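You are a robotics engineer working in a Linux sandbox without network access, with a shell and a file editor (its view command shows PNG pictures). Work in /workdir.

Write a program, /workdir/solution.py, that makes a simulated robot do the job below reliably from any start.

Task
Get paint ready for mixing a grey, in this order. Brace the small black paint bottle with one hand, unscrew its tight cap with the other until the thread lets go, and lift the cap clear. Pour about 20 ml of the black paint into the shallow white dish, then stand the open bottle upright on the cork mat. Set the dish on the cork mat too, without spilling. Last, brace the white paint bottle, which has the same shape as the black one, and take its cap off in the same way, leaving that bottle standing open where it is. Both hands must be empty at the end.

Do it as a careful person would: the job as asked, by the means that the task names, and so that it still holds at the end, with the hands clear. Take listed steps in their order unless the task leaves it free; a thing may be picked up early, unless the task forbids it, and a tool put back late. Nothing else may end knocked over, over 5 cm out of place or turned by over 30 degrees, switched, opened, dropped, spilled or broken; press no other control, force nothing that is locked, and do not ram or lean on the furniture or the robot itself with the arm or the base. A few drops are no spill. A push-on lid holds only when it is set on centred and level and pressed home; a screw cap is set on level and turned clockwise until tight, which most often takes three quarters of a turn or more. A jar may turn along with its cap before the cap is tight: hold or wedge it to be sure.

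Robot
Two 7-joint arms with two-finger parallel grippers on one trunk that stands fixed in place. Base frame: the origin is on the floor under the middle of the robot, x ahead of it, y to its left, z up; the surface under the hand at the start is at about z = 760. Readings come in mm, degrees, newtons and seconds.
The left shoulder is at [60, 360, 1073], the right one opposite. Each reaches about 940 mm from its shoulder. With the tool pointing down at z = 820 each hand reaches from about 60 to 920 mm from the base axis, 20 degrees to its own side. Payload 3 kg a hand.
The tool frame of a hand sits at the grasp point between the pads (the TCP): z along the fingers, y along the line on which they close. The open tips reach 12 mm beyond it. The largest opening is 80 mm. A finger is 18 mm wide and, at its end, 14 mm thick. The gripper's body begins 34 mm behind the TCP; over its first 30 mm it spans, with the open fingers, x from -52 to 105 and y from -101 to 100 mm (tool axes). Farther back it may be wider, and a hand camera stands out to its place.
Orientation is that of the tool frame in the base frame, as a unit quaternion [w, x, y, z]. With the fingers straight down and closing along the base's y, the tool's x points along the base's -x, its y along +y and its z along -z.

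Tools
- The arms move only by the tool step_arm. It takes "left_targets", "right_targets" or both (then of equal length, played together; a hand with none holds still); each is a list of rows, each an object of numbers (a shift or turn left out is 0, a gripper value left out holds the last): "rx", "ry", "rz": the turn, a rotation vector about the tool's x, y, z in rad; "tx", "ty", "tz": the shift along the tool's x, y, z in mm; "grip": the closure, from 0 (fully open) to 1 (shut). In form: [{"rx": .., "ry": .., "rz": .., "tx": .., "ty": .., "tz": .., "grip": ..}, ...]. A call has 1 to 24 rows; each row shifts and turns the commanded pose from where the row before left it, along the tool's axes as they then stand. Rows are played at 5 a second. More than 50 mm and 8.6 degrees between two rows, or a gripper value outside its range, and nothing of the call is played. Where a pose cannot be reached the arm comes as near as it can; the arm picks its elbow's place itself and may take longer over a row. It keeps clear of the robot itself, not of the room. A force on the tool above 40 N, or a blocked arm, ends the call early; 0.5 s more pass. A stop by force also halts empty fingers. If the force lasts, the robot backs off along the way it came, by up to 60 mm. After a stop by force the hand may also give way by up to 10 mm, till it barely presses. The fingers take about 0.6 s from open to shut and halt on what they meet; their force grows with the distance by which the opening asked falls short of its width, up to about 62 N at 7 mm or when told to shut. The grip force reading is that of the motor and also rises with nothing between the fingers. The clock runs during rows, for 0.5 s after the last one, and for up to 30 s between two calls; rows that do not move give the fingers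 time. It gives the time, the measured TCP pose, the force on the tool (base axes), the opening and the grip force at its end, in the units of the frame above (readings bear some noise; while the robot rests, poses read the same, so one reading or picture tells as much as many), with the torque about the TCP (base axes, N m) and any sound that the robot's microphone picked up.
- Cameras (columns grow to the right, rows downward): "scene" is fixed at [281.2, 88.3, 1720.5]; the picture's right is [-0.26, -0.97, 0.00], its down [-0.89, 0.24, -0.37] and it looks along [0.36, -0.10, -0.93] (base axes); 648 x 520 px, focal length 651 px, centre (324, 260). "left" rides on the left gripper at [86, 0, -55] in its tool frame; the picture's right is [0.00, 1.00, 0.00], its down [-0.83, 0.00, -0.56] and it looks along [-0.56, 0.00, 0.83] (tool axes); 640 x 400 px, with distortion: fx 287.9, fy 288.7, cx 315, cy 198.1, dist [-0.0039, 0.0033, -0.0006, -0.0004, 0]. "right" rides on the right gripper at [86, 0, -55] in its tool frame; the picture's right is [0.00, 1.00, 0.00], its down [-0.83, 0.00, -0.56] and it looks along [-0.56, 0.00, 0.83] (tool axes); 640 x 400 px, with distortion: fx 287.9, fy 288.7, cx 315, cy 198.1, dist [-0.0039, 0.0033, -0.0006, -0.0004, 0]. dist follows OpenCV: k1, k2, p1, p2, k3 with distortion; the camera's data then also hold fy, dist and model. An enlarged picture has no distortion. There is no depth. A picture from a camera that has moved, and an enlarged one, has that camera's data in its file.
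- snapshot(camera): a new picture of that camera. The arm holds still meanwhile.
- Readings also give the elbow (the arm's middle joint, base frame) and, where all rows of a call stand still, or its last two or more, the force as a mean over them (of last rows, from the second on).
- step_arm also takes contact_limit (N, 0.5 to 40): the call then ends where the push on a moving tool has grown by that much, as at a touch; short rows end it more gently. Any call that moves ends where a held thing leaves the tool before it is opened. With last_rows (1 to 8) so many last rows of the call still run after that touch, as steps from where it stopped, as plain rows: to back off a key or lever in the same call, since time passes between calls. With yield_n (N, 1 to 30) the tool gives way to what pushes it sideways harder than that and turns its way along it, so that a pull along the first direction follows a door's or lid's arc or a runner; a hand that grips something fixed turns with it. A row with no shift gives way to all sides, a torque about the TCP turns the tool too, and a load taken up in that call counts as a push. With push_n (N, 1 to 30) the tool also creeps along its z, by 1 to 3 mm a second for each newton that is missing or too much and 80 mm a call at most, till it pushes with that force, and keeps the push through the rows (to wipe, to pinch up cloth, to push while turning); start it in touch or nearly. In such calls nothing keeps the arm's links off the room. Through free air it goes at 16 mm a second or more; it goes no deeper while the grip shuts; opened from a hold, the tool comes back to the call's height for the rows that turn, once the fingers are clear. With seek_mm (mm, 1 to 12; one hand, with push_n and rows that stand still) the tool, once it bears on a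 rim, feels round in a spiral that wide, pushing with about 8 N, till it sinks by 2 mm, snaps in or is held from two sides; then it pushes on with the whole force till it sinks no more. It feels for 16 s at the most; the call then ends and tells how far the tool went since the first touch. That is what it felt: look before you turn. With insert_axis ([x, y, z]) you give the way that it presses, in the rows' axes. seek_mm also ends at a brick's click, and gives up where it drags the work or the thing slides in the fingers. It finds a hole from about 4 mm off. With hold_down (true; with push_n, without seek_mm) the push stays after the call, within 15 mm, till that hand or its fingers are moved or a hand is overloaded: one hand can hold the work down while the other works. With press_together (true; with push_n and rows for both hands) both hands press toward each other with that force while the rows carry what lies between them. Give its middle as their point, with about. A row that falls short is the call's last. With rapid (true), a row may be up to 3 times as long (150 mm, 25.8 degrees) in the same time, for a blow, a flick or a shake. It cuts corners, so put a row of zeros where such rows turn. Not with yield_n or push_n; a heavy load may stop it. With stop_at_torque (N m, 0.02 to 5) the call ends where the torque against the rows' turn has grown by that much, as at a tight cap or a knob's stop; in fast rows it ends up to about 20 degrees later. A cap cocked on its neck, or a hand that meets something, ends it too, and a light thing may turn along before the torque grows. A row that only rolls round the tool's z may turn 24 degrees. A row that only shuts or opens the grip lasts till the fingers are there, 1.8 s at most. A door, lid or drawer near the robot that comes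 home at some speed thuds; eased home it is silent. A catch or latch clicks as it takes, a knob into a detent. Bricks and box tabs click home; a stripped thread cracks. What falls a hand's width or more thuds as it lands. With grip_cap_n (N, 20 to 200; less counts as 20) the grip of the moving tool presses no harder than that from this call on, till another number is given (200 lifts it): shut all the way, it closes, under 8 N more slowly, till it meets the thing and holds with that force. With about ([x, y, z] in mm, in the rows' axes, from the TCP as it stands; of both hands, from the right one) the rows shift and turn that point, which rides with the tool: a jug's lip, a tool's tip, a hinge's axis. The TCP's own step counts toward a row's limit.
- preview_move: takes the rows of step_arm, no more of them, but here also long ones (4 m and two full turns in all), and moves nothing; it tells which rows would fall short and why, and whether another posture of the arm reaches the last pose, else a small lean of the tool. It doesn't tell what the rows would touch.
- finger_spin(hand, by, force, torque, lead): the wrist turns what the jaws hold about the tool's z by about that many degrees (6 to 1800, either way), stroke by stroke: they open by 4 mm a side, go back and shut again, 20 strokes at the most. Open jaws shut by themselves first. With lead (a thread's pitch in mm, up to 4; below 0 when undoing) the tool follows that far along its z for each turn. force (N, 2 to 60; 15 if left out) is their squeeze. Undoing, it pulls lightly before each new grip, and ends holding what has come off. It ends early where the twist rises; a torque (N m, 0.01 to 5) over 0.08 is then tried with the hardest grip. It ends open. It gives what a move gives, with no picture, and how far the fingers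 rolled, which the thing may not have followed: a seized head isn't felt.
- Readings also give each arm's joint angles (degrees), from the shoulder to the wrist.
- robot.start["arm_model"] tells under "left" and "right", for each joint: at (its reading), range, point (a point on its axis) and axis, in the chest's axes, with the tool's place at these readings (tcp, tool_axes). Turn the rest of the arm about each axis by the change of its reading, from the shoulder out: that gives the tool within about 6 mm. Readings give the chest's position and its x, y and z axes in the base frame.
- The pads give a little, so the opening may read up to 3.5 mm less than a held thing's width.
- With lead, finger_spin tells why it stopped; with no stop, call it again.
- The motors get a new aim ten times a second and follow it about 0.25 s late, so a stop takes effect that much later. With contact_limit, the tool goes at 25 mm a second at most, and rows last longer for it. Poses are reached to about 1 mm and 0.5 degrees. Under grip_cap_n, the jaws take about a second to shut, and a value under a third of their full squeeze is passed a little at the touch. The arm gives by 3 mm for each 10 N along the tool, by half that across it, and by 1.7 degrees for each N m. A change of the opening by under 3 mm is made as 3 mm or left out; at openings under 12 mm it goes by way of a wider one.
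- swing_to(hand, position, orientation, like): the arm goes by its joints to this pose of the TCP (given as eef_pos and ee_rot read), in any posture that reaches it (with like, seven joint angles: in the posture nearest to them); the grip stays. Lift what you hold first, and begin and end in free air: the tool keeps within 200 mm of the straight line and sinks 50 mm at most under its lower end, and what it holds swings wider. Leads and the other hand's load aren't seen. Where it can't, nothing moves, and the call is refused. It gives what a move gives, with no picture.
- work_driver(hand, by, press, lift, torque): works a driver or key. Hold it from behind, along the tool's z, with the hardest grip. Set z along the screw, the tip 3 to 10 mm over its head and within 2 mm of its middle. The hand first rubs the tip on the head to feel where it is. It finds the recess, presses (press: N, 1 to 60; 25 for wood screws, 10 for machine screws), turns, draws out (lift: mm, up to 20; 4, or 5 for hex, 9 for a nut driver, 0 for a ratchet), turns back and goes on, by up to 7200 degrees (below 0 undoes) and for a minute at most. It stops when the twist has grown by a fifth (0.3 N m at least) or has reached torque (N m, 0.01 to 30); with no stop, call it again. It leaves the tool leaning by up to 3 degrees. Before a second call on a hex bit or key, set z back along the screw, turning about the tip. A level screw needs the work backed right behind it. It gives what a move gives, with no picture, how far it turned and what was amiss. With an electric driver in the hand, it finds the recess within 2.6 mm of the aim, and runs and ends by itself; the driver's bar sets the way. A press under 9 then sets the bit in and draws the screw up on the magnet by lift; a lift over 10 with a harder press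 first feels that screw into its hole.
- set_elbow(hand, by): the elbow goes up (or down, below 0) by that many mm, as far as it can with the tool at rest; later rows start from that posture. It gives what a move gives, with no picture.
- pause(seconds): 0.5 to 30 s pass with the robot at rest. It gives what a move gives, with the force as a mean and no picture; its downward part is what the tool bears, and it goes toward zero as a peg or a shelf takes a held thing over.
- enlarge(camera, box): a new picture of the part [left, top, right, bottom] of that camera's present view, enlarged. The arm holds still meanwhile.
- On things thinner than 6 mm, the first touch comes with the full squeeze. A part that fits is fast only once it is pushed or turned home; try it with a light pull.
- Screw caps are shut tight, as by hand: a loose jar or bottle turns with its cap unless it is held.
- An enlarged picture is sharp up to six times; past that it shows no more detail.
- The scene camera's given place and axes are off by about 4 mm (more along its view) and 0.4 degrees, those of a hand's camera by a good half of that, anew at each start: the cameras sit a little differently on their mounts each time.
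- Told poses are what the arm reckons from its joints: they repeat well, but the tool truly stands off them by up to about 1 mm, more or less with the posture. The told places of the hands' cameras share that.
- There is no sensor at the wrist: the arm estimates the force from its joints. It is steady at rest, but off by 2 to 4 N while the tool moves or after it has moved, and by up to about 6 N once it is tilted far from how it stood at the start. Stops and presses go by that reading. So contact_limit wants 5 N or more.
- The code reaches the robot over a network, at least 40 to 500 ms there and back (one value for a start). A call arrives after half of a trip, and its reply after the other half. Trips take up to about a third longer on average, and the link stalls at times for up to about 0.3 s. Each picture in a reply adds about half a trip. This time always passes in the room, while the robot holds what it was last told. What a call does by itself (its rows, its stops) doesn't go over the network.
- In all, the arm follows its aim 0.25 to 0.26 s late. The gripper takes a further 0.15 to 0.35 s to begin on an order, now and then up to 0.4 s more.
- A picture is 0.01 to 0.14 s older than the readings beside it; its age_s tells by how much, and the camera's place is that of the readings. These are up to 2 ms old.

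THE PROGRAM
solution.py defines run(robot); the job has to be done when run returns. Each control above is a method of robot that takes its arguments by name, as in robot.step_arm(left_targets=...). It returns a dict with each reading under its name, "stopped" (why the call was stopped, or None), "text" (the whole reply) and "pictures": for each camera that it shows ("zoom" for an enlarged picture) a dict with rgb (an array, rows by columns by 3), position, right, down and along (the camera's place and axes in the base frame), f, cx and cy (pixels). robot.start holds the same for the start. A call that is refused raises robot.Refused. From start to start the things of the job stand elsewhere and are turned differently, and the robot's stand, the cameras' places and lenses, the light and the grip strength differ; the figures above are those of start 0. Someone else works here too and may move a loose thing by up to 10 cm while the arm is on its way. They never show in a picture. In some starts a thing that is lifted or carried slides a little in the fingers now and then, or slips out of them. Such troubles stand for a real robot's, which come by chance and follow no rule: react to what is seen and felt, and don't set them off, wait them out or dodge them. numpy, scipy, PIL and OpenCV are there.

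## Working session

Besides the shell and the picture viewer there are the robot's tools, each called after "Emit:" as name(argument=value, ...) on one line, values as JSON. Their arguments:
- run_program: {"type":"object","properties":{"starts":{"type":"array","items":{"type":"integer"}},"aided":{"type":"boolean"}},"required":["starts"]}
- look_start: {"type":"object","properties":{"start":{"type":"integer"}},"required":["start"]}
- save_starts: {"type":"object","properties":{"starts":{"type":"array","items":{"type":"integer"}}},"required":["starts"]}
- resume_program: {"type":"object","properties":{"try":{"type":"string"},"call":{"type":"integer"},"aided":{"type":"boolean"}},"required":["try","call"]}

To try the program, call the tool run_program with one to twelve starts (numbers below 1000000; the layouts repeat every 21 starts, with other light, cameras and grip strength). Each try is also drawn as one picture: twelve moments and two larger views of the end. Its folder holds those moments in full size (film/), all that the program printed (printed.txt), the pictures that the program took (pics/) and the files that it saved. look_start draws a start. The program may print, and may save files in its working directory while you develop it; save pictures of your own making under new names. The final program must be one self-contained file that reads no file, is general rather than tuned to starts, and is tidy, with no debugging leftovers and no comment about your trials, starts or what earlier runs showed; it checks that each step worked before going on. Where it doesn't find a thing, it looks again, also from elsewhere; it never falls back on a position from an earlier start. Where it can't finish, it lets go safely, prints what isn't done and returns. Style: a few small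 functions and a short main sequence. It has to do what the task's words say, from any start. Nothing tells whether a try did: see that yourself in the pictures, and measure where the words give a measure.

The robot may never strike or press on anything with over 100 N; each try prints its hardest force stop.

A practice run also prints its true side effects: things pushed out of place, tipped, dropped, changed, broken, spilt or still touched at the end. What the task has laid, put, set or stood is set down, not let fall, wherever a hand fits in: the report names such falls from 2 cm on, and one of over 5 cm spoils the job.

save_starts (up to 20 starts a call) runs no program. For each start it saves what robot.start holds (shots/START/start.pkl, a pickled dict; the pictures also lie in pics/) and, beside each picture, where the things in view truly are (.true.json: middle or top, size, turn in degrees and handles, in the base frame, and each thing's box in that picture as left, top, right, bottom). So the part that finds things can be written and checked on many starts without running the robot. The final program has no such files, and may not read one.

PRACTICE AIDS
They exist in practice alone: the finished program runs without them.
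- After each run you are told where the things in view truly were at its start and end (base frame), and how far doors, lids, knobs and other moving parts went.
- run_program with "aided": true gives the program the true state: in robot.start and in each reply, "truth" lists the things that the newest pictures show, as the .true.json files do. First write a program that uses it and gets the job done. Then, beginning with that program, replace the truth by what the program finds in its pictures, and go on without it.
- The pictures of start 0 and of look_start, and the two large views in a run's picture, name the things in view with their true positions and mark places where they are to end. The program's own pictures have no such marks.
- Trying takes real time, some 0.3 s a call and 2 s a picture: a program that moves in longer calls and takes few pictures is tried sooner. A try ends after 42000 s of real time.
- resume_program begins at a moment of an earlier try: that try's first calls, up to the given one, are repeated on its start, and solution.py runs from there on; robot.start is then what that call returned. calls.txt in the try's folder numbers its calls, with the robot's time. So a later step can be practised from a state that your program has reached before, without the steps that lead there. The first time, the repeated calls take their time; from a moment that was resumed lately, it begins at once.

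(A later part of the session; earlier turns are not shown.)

```bash
cd /workdir; ls; ls src dev runs; cat src/a_head.py src/b_arm.py
```

```text
dev
pics
runs
shots
solution.py
src
start0
tab.py
tab2.py
dev:
base.py
common.py
e1.py
e2.py
e3.py
e4.py
geo.py
geo2.py
kin.py
survey1.py
t1.py
t2.py
t3.py
t4.py

runs:
003_start0
004_start0
005_start16
006_start16
007_start0
007_start1
007_start10
007_start11
007_start2
007_start3
007_start4
007_start5
007_start6
007_start7
007_start8
007_start9

src:
a_head.py
b_arm.py
"""Get paint ready for mixing a grey: uncap, pour, set on the mat, uncap the second bottle.

Lengths are in mm and angles in degrees. A pose is a 4 x 4 matrix in the base frame.
"""
from dataclasses import dataclass, field

import cv2
import numpy as np
from scipy import ndimage, optimize
from scipy.sparse.csgraph import dijkstra
from scipy.spatial.transform import Rotation

TABLE = 760.0
X, Y, Z = np.eye(3)
HANDS = ("right", "left")
OTHER = {"right": "left", "left": "right"}


class Failed(Exception):
    """The job cannot go on."""


class Retry(Exception):
    """A step was broken off safely and may be tried again after a new look."""


# ---------------------------------------------------------------- geometry

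def norm(v):
    return np.linalg.norm(v, axis=-1)


def unit(v):
    return v / norm(v)[..., None]


def turn(axis, degrees):
    """Rotation matrices about axis 0, 1 or 2."""
    c, s = np.cos(np.radians(degrees)), np.sin(np.radians(degrees))
    i, j = (axis + 1) % 3, (axis + 2) % 3
    rot = np.zeros(np.shape(c) + (3, 3))
    rot[..., axis, axis] = 1
    rot[..., i, i], rot[..., j, j], rot[..., j, i], rot[..., i, j] = c, c, s, -s
    return rot


def pose(place=(0, 0, 0), rot=np.eye(3)):
    out = np.eye(4)
    out[:3, :3], out[:3, 3] = rot, place
    return out


def shifted(frame, by):
    return pose(by) @ frame


def apply(frame, points):
    return np.asarray(points) @ frame[:3, :3].T + frame[:3, 3]


def heading(degrees):
    return turn(2, degrees)[..., 0]


def bearing(v):
    return np.degrees(np.arctan2(v[1], v[0]))


def pointing(azimuth, pitch):
    """Tool axes with the fingers `pitch` under the level, closing level, camera on top."""
    return turn(2, azimuth) @ turn(1, 90 + pitch) @ turn(2, 180)


def rotvec(rot):
    return Rotation.from_matrix(rot).as_rotvec()


def line(keys, step, degrees):
    """Poses along straight lines through the key poses, after the first."""
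    out = []
    for a, b in zip(keys, keys[1:]):
        shift, twist = b[:3, 3] - a[:3, 3], rotvec(a[:3, :3].T @ b[:3, :3])
        n = int(np.ceil(max(norm(shift) / step, np.degrees(norm(twist)) / degrees, 1) - 1e-6))
        parts = np.arange(1, n + 1)[:, None] / n
        rots = a[:3, :3] @ Rotation.from_rotvec(parts * twist).as_matrix()
        out += [pose(p, r) for p, r in zip(a[:3, 3] + parts * shift, rots)]
    return out


# ---------------------------------------------------------------- the arms' kinematics and shape

SIDE = {"right": 1, "left": -1}
SHOULDER = {"right": np.array([60, -360, 1073.0]), "left": np.array([60, 360, 1073.0])}
LINKS = np.array([[0, 0, 0]] * 3 + [[82.5, 0, 316], [-82.5, 0, 384], [0, 0, 0], [-88, 0, 207]])
JOINT_LOW = np.array([-164, -99, -164, 20, -164, -33, -209])
JOINT_HIGH = np.array([164, 99, 164, 168, 164, 179, 119])
LENS = pose([86, 0, -55], turn(1, -34.05) @ turn(2, 90))


def beads(first, last, radius, count):
    """A row of spheres (x, y, z, radius)."""
    return np.c_[np.linspace(first, last, count), np.full(count, radius)]


SHAPE = [
    beads([0, 0, -270], [0, 0, -90], 85, 3),
    beads([0, -65, 0], [0, 65, 0], 75, 2),
    beads([0, 0, 110], [0, 0, 230], 75, 2),
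    beads([0, -55, 0], [0, 55, 0], 75, 2),
    np.r_[beads([0, 0, -290], [0, 0, -210], 72, 2), beads([0, 60, -150], [0, 85, -70], 58, 3),
          beads([0, 0, 0], [0, 75, 0], 68, 3)],
    beads([-88, 0, -42], [-88, 0, 70], 52, 4),
    np.r_[beads([0, -60, -128], [0, -60, -128], 32, 1), beads([0, -82, -54], [0, 82, -54], 24, 7),
          beads([0, -82, -83], [0, 82, -83], 24, 7), beads([-34, -8, -63], [-34, 8, -63], 20, 2),
          beads([92, 0, -65], [92, 0, -65], 22, 1), beads([58, 0, -81], [58, 0, -81], 12, 1)],
]
LINK_OF = np.concatenate([[i] * len(part) for i, part in enumerate(SHAPE)])
RADII = np.concatenate(SHAPE)[:, 3]


def fingers(gap):
    """Spheres round the fingers, in the tool frame."""
    tip, root = gap / 2 + 7, gap / 2 + 14
    return np.r_[beads([0, -tip, 2], [0, tip, 2], 12, 2), beads([0, -root, -20], [0, root, -20], 15, 2)]


def chain(hand, q):
    """Origin and axes of every link for postures q; the last is the tool's."""
    q = np.asarray(q, float)
    origin, rot, links = SHOULDER[hand] + np.zeros(q.shape[:-1] + (3,)), np.eye(3), []
    for i in range(7):
        origin = origin + rot @ LINKS[i]
        rot = rot @ (turn(1, q[..., i]) if i % 2 else turn(2, SIDE[hand] * q[..., i]))
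        links.append((origin, rot))
    return links


def placed(link, points):
    origin, rot = link
    return origin[..., None, :] + points @ np.swapaxes(rot, -1, -2)


def spheres(hand, links):
    """Centres of the spheres that cover an arm; the left arm mirrors the right."""
    return np.concatenate([placed(link, part[:, :3] * [1, SIDE[hand], 1])
                           for link, part in zip(links, SHAPE)], axis=-2)


def slack(q):
    """How far postures are from a joint limit."""
    return np.minimum(q - JOINT_LOW, JOINT_HIGH - q).min(-1)


def postures(hand, tool):
    """Sampled postures that put the tool at a pose."""
    s, q7 = SIDE[hand], np.arange(-203.0, 115, 3)
    wrist = tool[:3, :3] @ turn(2, -s * q7)
    reach = np.einsum("nji,nj->ni", wrist, tool[:3, 3] - wrist @ LINKS[6] - SHOULDER[hand])
    upper, fore = norm(LINKS[3]), norm(LINKS[4])
    kink = np.arctan2(LINKS[3, 0], LINKS[3, 2]) - np.arctan2(LINKS[4, 0], LINKS[4, 2])
    found = []
    with np.errstate(invalid="ignore"):
        q4 = np.degrees(kink + np.arccos((norm(reach) ** 2 - upper ** 2 - fore ** 2) / (2 * upper * fore)))
        span = LINKS[3] @ turn(1, q4) + LINKS[4]
        bend = np.arccos(span[:, 2] / np.hypot(reach[:, 0], reach[:, 2]))
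        for sign in (1, -1):
            q6 = (np.degrees(sign * bend - np.arctan2(reach[:, 0], reach[:, 2])) + 107) % 360 - 107
            seen = np.einsum("nij,nj->ni", turn(1, q6), reach)
            q5 = (bearing(span.T) - bearing(seen.T) + 180) % 360 - 180
            arm = wrist @ turn(1, -q6) @ turn(2, -q5) @ turn(1, -q4)
            for flip in (1, -1):
                q1 = bearing(flip * arm[:, :, 2].T)
                q2 = flip * np.degrees(np.arccos(arm[:, 2, 2]))
                q3 = bearing([-flip * arm[:, 2, 0], flip * arm[:, 2, 1]])
                found.append(np.c_[s * q1, q2, s * q3, q4, s * q5, q6, q7])
        q = np.concatenate(found)
        return q[(slack(q) > 6) & (np.abs(q[:, [0, 2]]).max(1) < 125)]


def follow(hand, q, tool):
    """Postures after a short straight move to a pose, as the arm makes it; NaN where it cannot."""
    start = q
    for _ in range(3):
        links = chain(hand, q)
        tcp, rot = links[-1]
        axes = np.stack([r[..., 1] if i % 2 else SIDE[hand] * r[..., 2] for i, (_, r) in enumerate(links)], 1)
        levers = tcp[:, None] - np.stack([origin for origin, _ in links], 1)
        jac = np.concatenate([np.cross(axes, levers) / 500, axes], -1)
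        error = np.c_[(tool[:3, 3] - tcp) / 500, np.cross(rot, tool[:3, :3], axis=-2).sum(-1) / 2]
        gram = np.swapaxes(jac, 1, 2) @ jac + 1e-5 * np.eye(6)
        q = q + np.degrees(jac @ np.linalg.solve(gram, error[..., None]))[..., 0]
    return np.where(((norm(error) < 0.004) & (np.abs(q - start).max(1) < 22))[:, None], q, np.nan)
```

```bash
cd /workdir; cat dev/survey1.py; cat tab.py; python tab.py | head -60; cat shots/0/pics/*scene*.true.json | head -c 3000
```

```text
def quaternion(rot):
    x,y,z,w=Rotation.from_matrix(rot).as_quat(); return [float(w),float(x),float(y),float(z)]
def eye(place,target):
    along=unit(np.subtract(target,place,dtype=float)); right=unit(np.cross(X,along)); 
    return pose(place,np.c_[right,np.cross(along,right),along])@np.linalg.inv(LENS)
def run(robot):
    import pickle
    last=robot.start; out=[(c,p,{k:v for k,v in last.items() if k not in('pictures','text')}) for c,p in robot.start['pictures'].items()]
    def go(h,place,target):
        nonlocal last
        T=eye(place,target); q=postures(h,T); q=q[norm(q-last[h+'_joint angles']).argmin()]
        last=robot.swing_to(hand=h,position=T[:3,3].tolist(),orientation=quaternion(T[:3,:3]),like=q.tolist())
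        print(h,q.round(0),last[h+'_joint angles'],last['stopped'],last['time_s'])
    def snap(c):
        out.append((c,robot.snapshot(camera=c)['pictures'][c],{k:v for k,v in last.items() if k not in('pictures','text')}))
    go('left',[400,470,1180],[580,230,760])
    for h in HANDS:
        s=-SIDE[h]
        go(h,[430,s*40,1160],[560,s*40,760]); snap(h)
        go(h,[620,s*300,1160],[660,s*300,760]); snap(h)
        go(h,[400,s*470,1180],[580,s*230,760]); snap(h)
    snap('scene')
    pickle.dump(out,open('survey.pkl','wb'))
import pickle, json, numpy as np
for s in range(40):
    st=pickle.load(open(f'shots/{s}/start.pkl','rb'))
    th={}
    for c in ['scene','left','right']:
        for t in json.load(open(f'shots/{s}/pics/000_{c}.true.json'))['things']:
            if 'centre' in t and t['name']!='lid': th.setdefault(t['name'],t)
    f=lambda n:(('%4d %4d %3d'%tuple(th[n]['centre']))+' s%s y%d'%([int(v) for v in th[n]['size']],th[n]['yaw'])) if n in th else '-'
    print(s,'B',f('black paint bottle'),'| W',f('white paint bottle'),'| D',f('paint dish'),'| M',f('cork piercing mat'))
0 B  657  270 808 s[35, 35, 96] y141 | W  579 -191 808 s[35, 35, 96] y122 | D  598  156 773 s[92, 90, 25] y6 | M  745  -35 764 s[200, 115, 8] y90
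1 B  598  -86 808 s[35, 35, 96] y-137 | W  458  -42 808 s[35, 35, 96] y64 | D  468 -205 773 s[92, 90, 25] y-63 | M  745  -85 764 s[200, 115, 8] y90
2 B  590  173 808 s[35, 35, 96] y128 | W  578 -272 808 s[35, 35, 96] y59 | D  399 -150 773 s[92, 90, 25] y87 | M  695 -135 764 s[200, 115, 8] y90
3 B  396  264 808 s[35, 35, 96] y161 | W  602 -242 808 s[35, 35, 96] y104 | D  403  179 773 s[92, 90, 25] y-179 | M  695  -85 764 s[200, 115, 8] y90
4 B  399  246 808 s[35, 35, 96] y83 | W  399  -30 808 s[35, 35, 96] y117 | D  467  103 773 s[92, 90, 25] y-83 | M  695  -35 764 s[200, 115, 8] y90
5 B  571  -43 808 s[35, 35, 96] y119 | W  571 -210 808 s[35, 35, 96] y167 | D  535  270 773 s[92, 90, 25] y-52 | M -
6 B  699  405 808 s[35, 35, 96] y-90 | W  620 -176 808 s[35, 35, 96] y-133 | D  511 -106 773 s[92, 90, 25] y-17 | M  795  -35 764 s[200, 115, 8] y90
7 B  429  310 808 s[35, 35, 96] y-144 | W  456 -262 808 s[35, 35, 96] y-71 | D  467  -35 773 s[92, 90, 25] y139 | M  745  -85 764 s[200, 115, 8] y90
8 B  620  168 808 s[35, 35, 96] y107 | W  699 -297 808 s[35, 35, 96] y89 | D  554   23 773 s[92, 90, 25] y140 | M  795  -35 764 s[200, 115, 8] y90
9 B  504  248 808 s[35, 35, 96] y-84 | W  720 -289 808 s[35, 35, 96] y39 | D  506 -113 773 s[92, 90, 25] y21 | M  795 -135 764 s[200, 115, 8] y90
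10 B  600  -24 808 s[35, 35, 96] y-178 | W  577 -242 808 s[35, 35, 96] y120 | D  454   27 773 s[92, 90, 25] y49 | M -
11 B  546  103 808 s[35, 35, 96] y103 | W  383  -62 808 s[35, 35, 96] y80 | D  400  146 773 s[92, 90, 25] y87 | M  695  -35 764 s[200, 115, 8] y90
12 B  639  270 808 s[35, 35, 96] y-4 | W  486 -118 808 s[35, 35, 96] y-50 | D  658   18 773 s[92, 90, 25] y-179 | M  795  -85 764 s[200, 115, 8] y90
13 B  665  210 808 s[35, 35, 96] y-168 | W  501  -84 808 s[35, 35, 96] y8 | D  591 -269 773 s[92, 90, 25] y145 | M  795 -135 764 s[200, 115, 8] y90
14 B  548  344 808 s[35, 35, 96] y-147 | W  560 -221 808 s[35, 35, 96] y146 | D  636   85 773 s[92, 90, 25] y-50 | M  795  -35 764 s[200, 115, 8] y90
15 B  541  103 808 s[35, 35, 96] y178 | W  492 -356 808 s[35, 35, 96] y-29 | D  635  231 773 s[92, 90, 25] y173 | M  795  -85 764 s[200, 115, 8] y90
16 B  457  144 808 s[35, 35, 96] y-137 | W  590 -327 808 s[35, 35, 96] y99 | D  547    2 773 s[92, 90, 25] y156 | M -
17 B  605  358 808 s[35, 35, 96] y-102 | W  527 -367 808 s[35, 35, 96] y36 | D  508  -48 773 s[92, 90, 25] y-174 | M  745  -85 764 s[200, 115, 8] y90
18 B  614  149 808 s[35, 35, 96] y126 | W  511 -137 808 s[35, 35, 96] y55 | D  565 -264 773 s[92, 90, 25] y105 | M  745 -135 764 s[200, 115, 8] y90
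19 B  469  222 808 s[35, 35, 96] y62 | W  514 -121 808 s[35, 35, 96] y-38 | D  483   -6 773 s[92, 90, 25] y63 | M  695  -85 764 s[200, 115, 8] y90
20 B  576  341 808 s[35, 35, 96] y-2 | W  656 -154 808 s[35, 35, 96] y-168 | D  652  -24 773 s[92, 90, 25] y72 | M  795  -35 764 s[200, 115, 8] y90
21 B  657  270 808 s[35, 35, 96] y140 | W  579 -191 808 s[35, 35, 96] y122 | D  598  156 773 s[92, 90, 25] y6 | M  745  -35 764 s[200, 115, 8] y90
22 B  598  -86 808 s[35, 35, 96] y-137 | W  458  -42 808 s[35, 35, 96] y65 | D  468 -205 773 s[92, 90, 25] y-63 | M  745  -85 764 s[200, 115, 8] y90
23 B  590  173 808 s[35, 35, 96] y128 | W  578 -272 808 s[35, 35, 96] y59 | D  399 -150 773 s[92, 90, 25] y87 | M  695 -135 764 s[200, 115, 8] y90
24 B  396  264 808 s[35, 35, 96] y161 | W  602 -242 808 s[35, 35, 96] y104 | D  403  179 773 s[92, 90, 25] y-179 | M  695  -85 764 s[200, 115, 8] y90
25 B  399  246 808 s[35, 35, 96] y83 | W  399  -30 808 s[35, 35, 96] y117 | D  467  103 773 s[92, 90, 25] y-83 | M  695  -35 764 s[200, 115, 8] y90
26 B  571  -43 808 s[35, 35, 96] y119 | W  571 -210 808 s[35, 35, 96] y167 | D  535  270 773 s[92, 90, 25] y-52 | M -
27 B  699  405 808 s[35, 35, 96] y-90 | W  620 -176 808 s[35, 35, 96] y-133 | D  511 -106 773 s[92, 90, 25] y-17 | M  795  -35 764 s[200, 115, 8] y90
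28 B  429  310 808 s[35, 35, 96] y-144 | W  456 -262 808 s[35, 35, 96] y-71 | D  467  -35 773 s[92, 90, 25] y139 | M  745  -85 764 s[200, 115, 8] y90
29 B  620  168 808 s[35, 35, 96] y107 | W  699 -297 808 s[35, 35, 96] y90 | D  554   23 773 s[92, 90, 25] y140 | M -
30 B  504  248 808 s[35, 35, 96] y-84 | W  720 -289 808 s[35, 35, 96] y39 | D  506 -113 773 s[92, 90, 25] y21 | M  795 -135 764 s[200, 115, 8] y90
31 B  600  -24 808 s[35, 35, 96] y-178 | W  577 -242 808 s[35, 35, 96] y120 | D  454   27 773 s[92, 90, 25] y50 | M  695  -35 764 s[200, 115, 8] y90
32 B  546  103 808 s[35, 35, 96] y103 | W  383  -62 808 s[35, 35, 96] y80 | D  400  146 773 s[92, 90, 25] y87 | M  695  -35 764 s[200, 115, 8] y90
33 B  639  270 808 s[35, 35, 96] y-4 | W  486 -118 808 s[35, 35, 96] y-50 | D  658   18 773 s[92, 90, 25] y-179 | M  795  -85 764 s[200, 115, 8] y90
34 B  665  210 808 s[35, 35, 96] y-168 | W  501  -84 808 s[35, 35, 96] y8 | D  591 -269 773 s[92, 90, 25] y145 | M  795 -135 764 s[200, 115, 8] y90
35 B  548  344 808 s[35, 35, 96] y-147 | W  560 -221 808 s[35, 35, 96] y146 | D  636   85 773 s[92, 90, 25] y-50 | M  795  -35 764 s[200, 115, 8] y90
36 B  541  103 808 s[35, 35, 96] y178 | W  492 -356 808 s[35, 35, 96] y-29 | D  635  231 773 s[92, 90, 25] y173 | M  795  -85 764 s[200, 115, 8] y90
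37 B  457  144 808 s[35, 35, 96] y-137 | W  590 -327 808 s[35, 35, 96] y99 | D  547    2 773 s[92, 90, 25] y156 | M -
38 B  605  358 808 s[35, 35, 96] y-102 | W  527 -367 808 s[35, 35, 96] y36 | D  508  -48 773 s[92, 90, 25] y-174 | M  745  -85 764 s[200, 115, 8] y90
39 B  614  149 808 s[35, 35, 96] y126 | W  511 -137 808 s[35, 35, 96] y55 | D  565 -264 773 s[92, 90, 25] y105 | M -
{"time_s": 0.0, "things": [{"name": "black paint bottle", "centre": [657.0, 270.0, 808.0], "size": [35.0, 35.0, 96.0], "yaw": 141.0, "tilt": 0, "foot_top_z": [760.0, 856.0], "box": [115, 274, 150, 312]}, {"name": "paint dish", "centre": [598.0, 156.0, 773.0], "size": [92.0, 90.0, 25.0], "yaw": 6.0, "tilt": 0, "foot_top_z": [760.0, 785.0], "box": [187, 285, 249, 344]}, {"name": "cork piercing mat", "top": [745.0, -35.0, 768.0], "size": [200.0, 114.0], "yaw": 90.0}, {"name": "white paint bottle", "centre": [579.0, -191.0, 808.0], "size": [35.0, 35.0, 96.0], "yaw": 122.0, "tilt": 0, "foot_top_z": [760.0, 856.0], "box": [428, 248, 460, 285]}, {"name": "lid", "centre": [657.0, 270.0, 852.0], "size": [24.0, 24.0, 16.0], "yaw": 141.0, "tilt": 0, "foot_top_z": [844.0, 860.0], "box": [113, 271, 133, 291]}, {"name": "lid", "centre": [579.0, -191.0, 852.0], "size": [24.0, 24.0, 16.0], "yaw": 122.0, "tilt": 0, "foot_top_z": [844.0, 860.0], "box": [441, 244, 459, 263]}, {"name": "black lacing cord", "centre": [710.0, 296.0, 761.0], "corners": [[702.0, 452.0, 761.0], [700.0, 178.0, 761.0], [744.0, 219.0, 761.0], [704.0, 454.0, 761.0]], "top_z": 761.0, "box": [74, 242, 193, 293]}, {"name": "mask cut-out", "centre": [745.0, 395.0, 761.0], "size": [51.0, 76.0, 1.0], "yaw": -180.0, "tilt": 0, "foot_top_z": [760.0, 761.0], "box": [40, 255, 76, 274]}, {"name": "awl", "centre": [767.0, 258.0, 767.0], "size": [176.0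, 14.0, 14.0], "yaw": -93.0, "tilt": 9, "foot_top_z": [759.0, 775.0], "box": [79, 224, 190, 248]}, {"name": "punch lever", "centre": [743.0, 130.0, 826.0], "handles": [[716.0, 130.0, 844.0]], "moves": "turns", "axis": [0.0, -1.0, 0.0], "pivot": [807.0, 130.0, 797.0], "now": -0.0, "shut_open": [0.0, 24.0], "box": [201, 182, 223, 238]}, {"name": "lid", "centre": [871.0, -136.0, 818.0], "size": [34.0, 34.0, 12.0], "yaw": -120.0, "tilt": 0, "foot_top_z": [812.0, 824.0], "box": [346, 100, 367, 121]}, {"name": "cork piercing mat", "centre": [745.0, -35.0, 764.0], "size": [200.0, 115.0, 8.0], "yaw": 90.0, "tilt": 0, "foot_top_z": [760.0, 768.0], "box": [249, 162, 385, 252]}, {"name": "rinse jar", "centre": [869.0, 435.0, 813.0], "size": [80.0, 78.0, 106.0], "yaw": 90.0, "tilt": 0, "foot_top_z": [760.0, 866.0], "box": [0, 156, 43, 228]}, {"name": "blank tag", "centre": [785.0, -350.0, 761.0], "size": [60.0, 120.0, 1.0], "yaw": 90.0, "tilt": 0, "foot_top_z": [760.0, 761.0], "box": [464, 128, 512, 177]}, {"name": "medium jar", "centre": [871.0, -136.0, 790.0], "size": [41.0, 41.0, 60.0], "yaw": -120.0, "tilt": 0, "foot_top_z": [760.0, 820.0], "box": [343, 113, 368, 139]}, {"name": "lever punch", "centre": [752.0, 130.0, 782.0], "size": [62.0, 134.0, 43.0], "yaw": 90.0, "tilt": 0, "foot_top_z": [760.0, 803.0], "box": [190, 180, 244, 268]}]}
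```

```bash
cd /workdir; cat > dev/mont.py <<'E'
import pickle,sys,numpy as np,cv2
def mont(ims,cols=3,w=640,h=400):
    ims=[cv2.resize(i,(int(i.shape[1]*min(w/i.shape[1],h/i.shape[0])),int(i.shape[0]*min(w/i.shape[1],h/i.shape[0]))),interpolation=cv2.INTER_AREA) for i in ims]
    rows=(len(ims)+cols-1)//cols
    out=np.zeros((rows*h,cols*w,3),np.uint8)
    for k,i in enumerate(ims):
        out[k//cols*h:k//cols*h+i.shape[0],k%cols*w:k%cols*w+i.shape[1]]=i
    return out
def save(n,im): cv2.imwrite(n,im[...,::-1])
if __name__=='__main__':
    s=pickle.load(open(sys.argv[1],'rb'))
    save('/tmp/m.png',mont([p['rgb'] for c,p,r in s][1:]))
E
python dev/mont.py runs/007_start0/survey.pkl; cat runs/007_start0/printed.txt | head
```

```text
left [ -2. -11. -17. 123.  19.  91. -26.] [-2.8, -11.0, -16.8, 123.3, 19.3, 90.8, -26.2] None 1.9
right [ 29.   7.   5. 106.   8.  81.  31.] [28.0, 6.6, 5.5, 106.4, 8.2, 80.5, 31.4] None 3.6
right [  7.  33.  -3.  69.   4. 106.   4.] [8.1, 32.8, -4.8, 69.2, 4.2, 106.3, 3.5] None 7.2
right [ -2. -11. -17. 123.  19.  91. -26.] [-2.1, -10.9, -17.4, 123.1, 19.3, 91.0, -25.8] None 10.6
left [ 29.   7.   5. 106.   8.  81.  31.] [22.0, 6.4, 11.6, 106.8, 7.7, 80.3, 31.4] None 14.5
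left [ -1.  33.   8.  69.  -1. 106.   7.] [-1.0, 32.9, 8.3, 69.5, -1.2, 106.0, 7.2] None 17.5
left [ -2. -11. -17. 123.  19.  91. -26.] [-2.1, -10.9, -17.4, 123.2, 19.3, 90.9, -26.0] None 21.7
```

View /tmp/m.png

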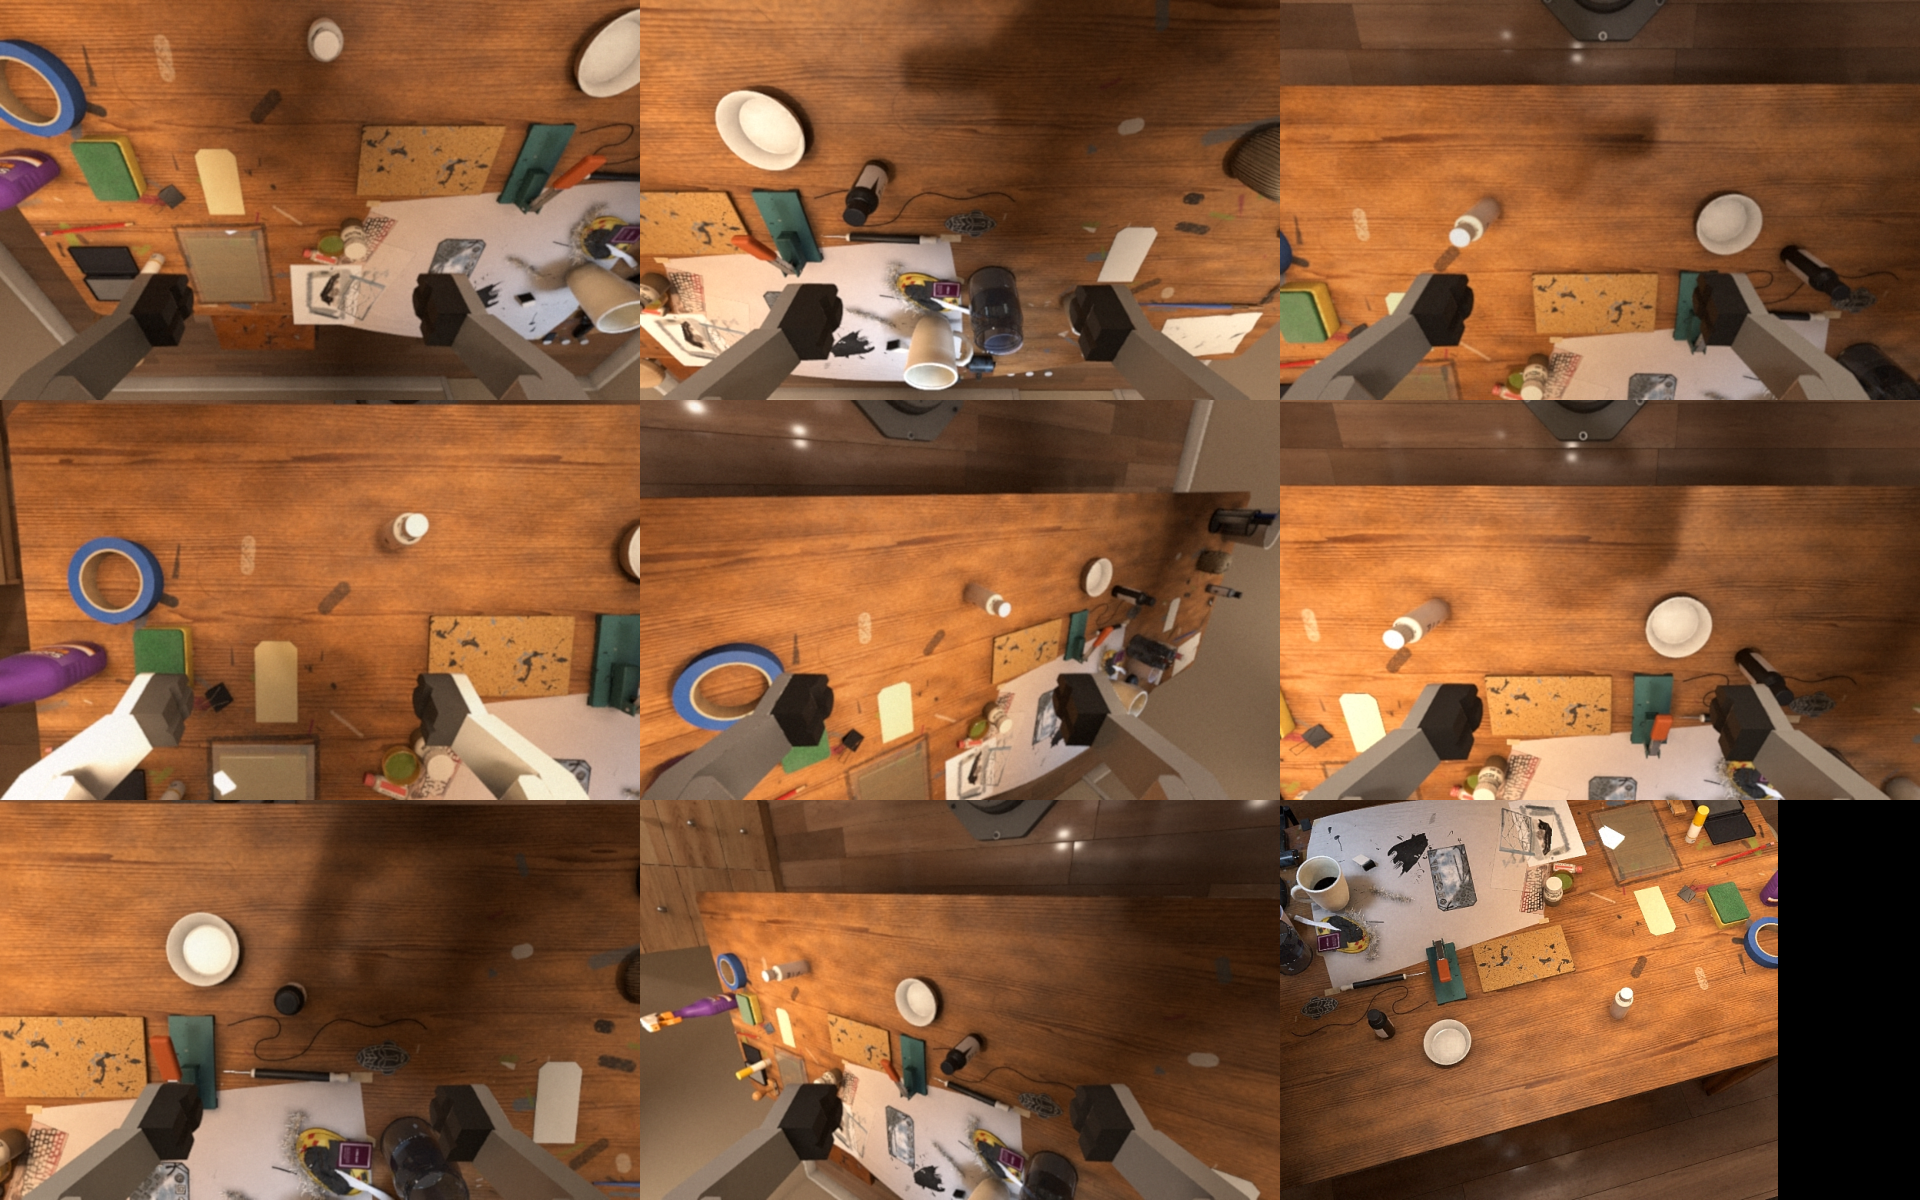

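```bash
cd /workdir; sed -i '/print(h,q.round/d' dev/survey1.py; cat src/a_head.py src/b_arm.py dev/survey1.py > solution.py
```

```text
(no output)
```

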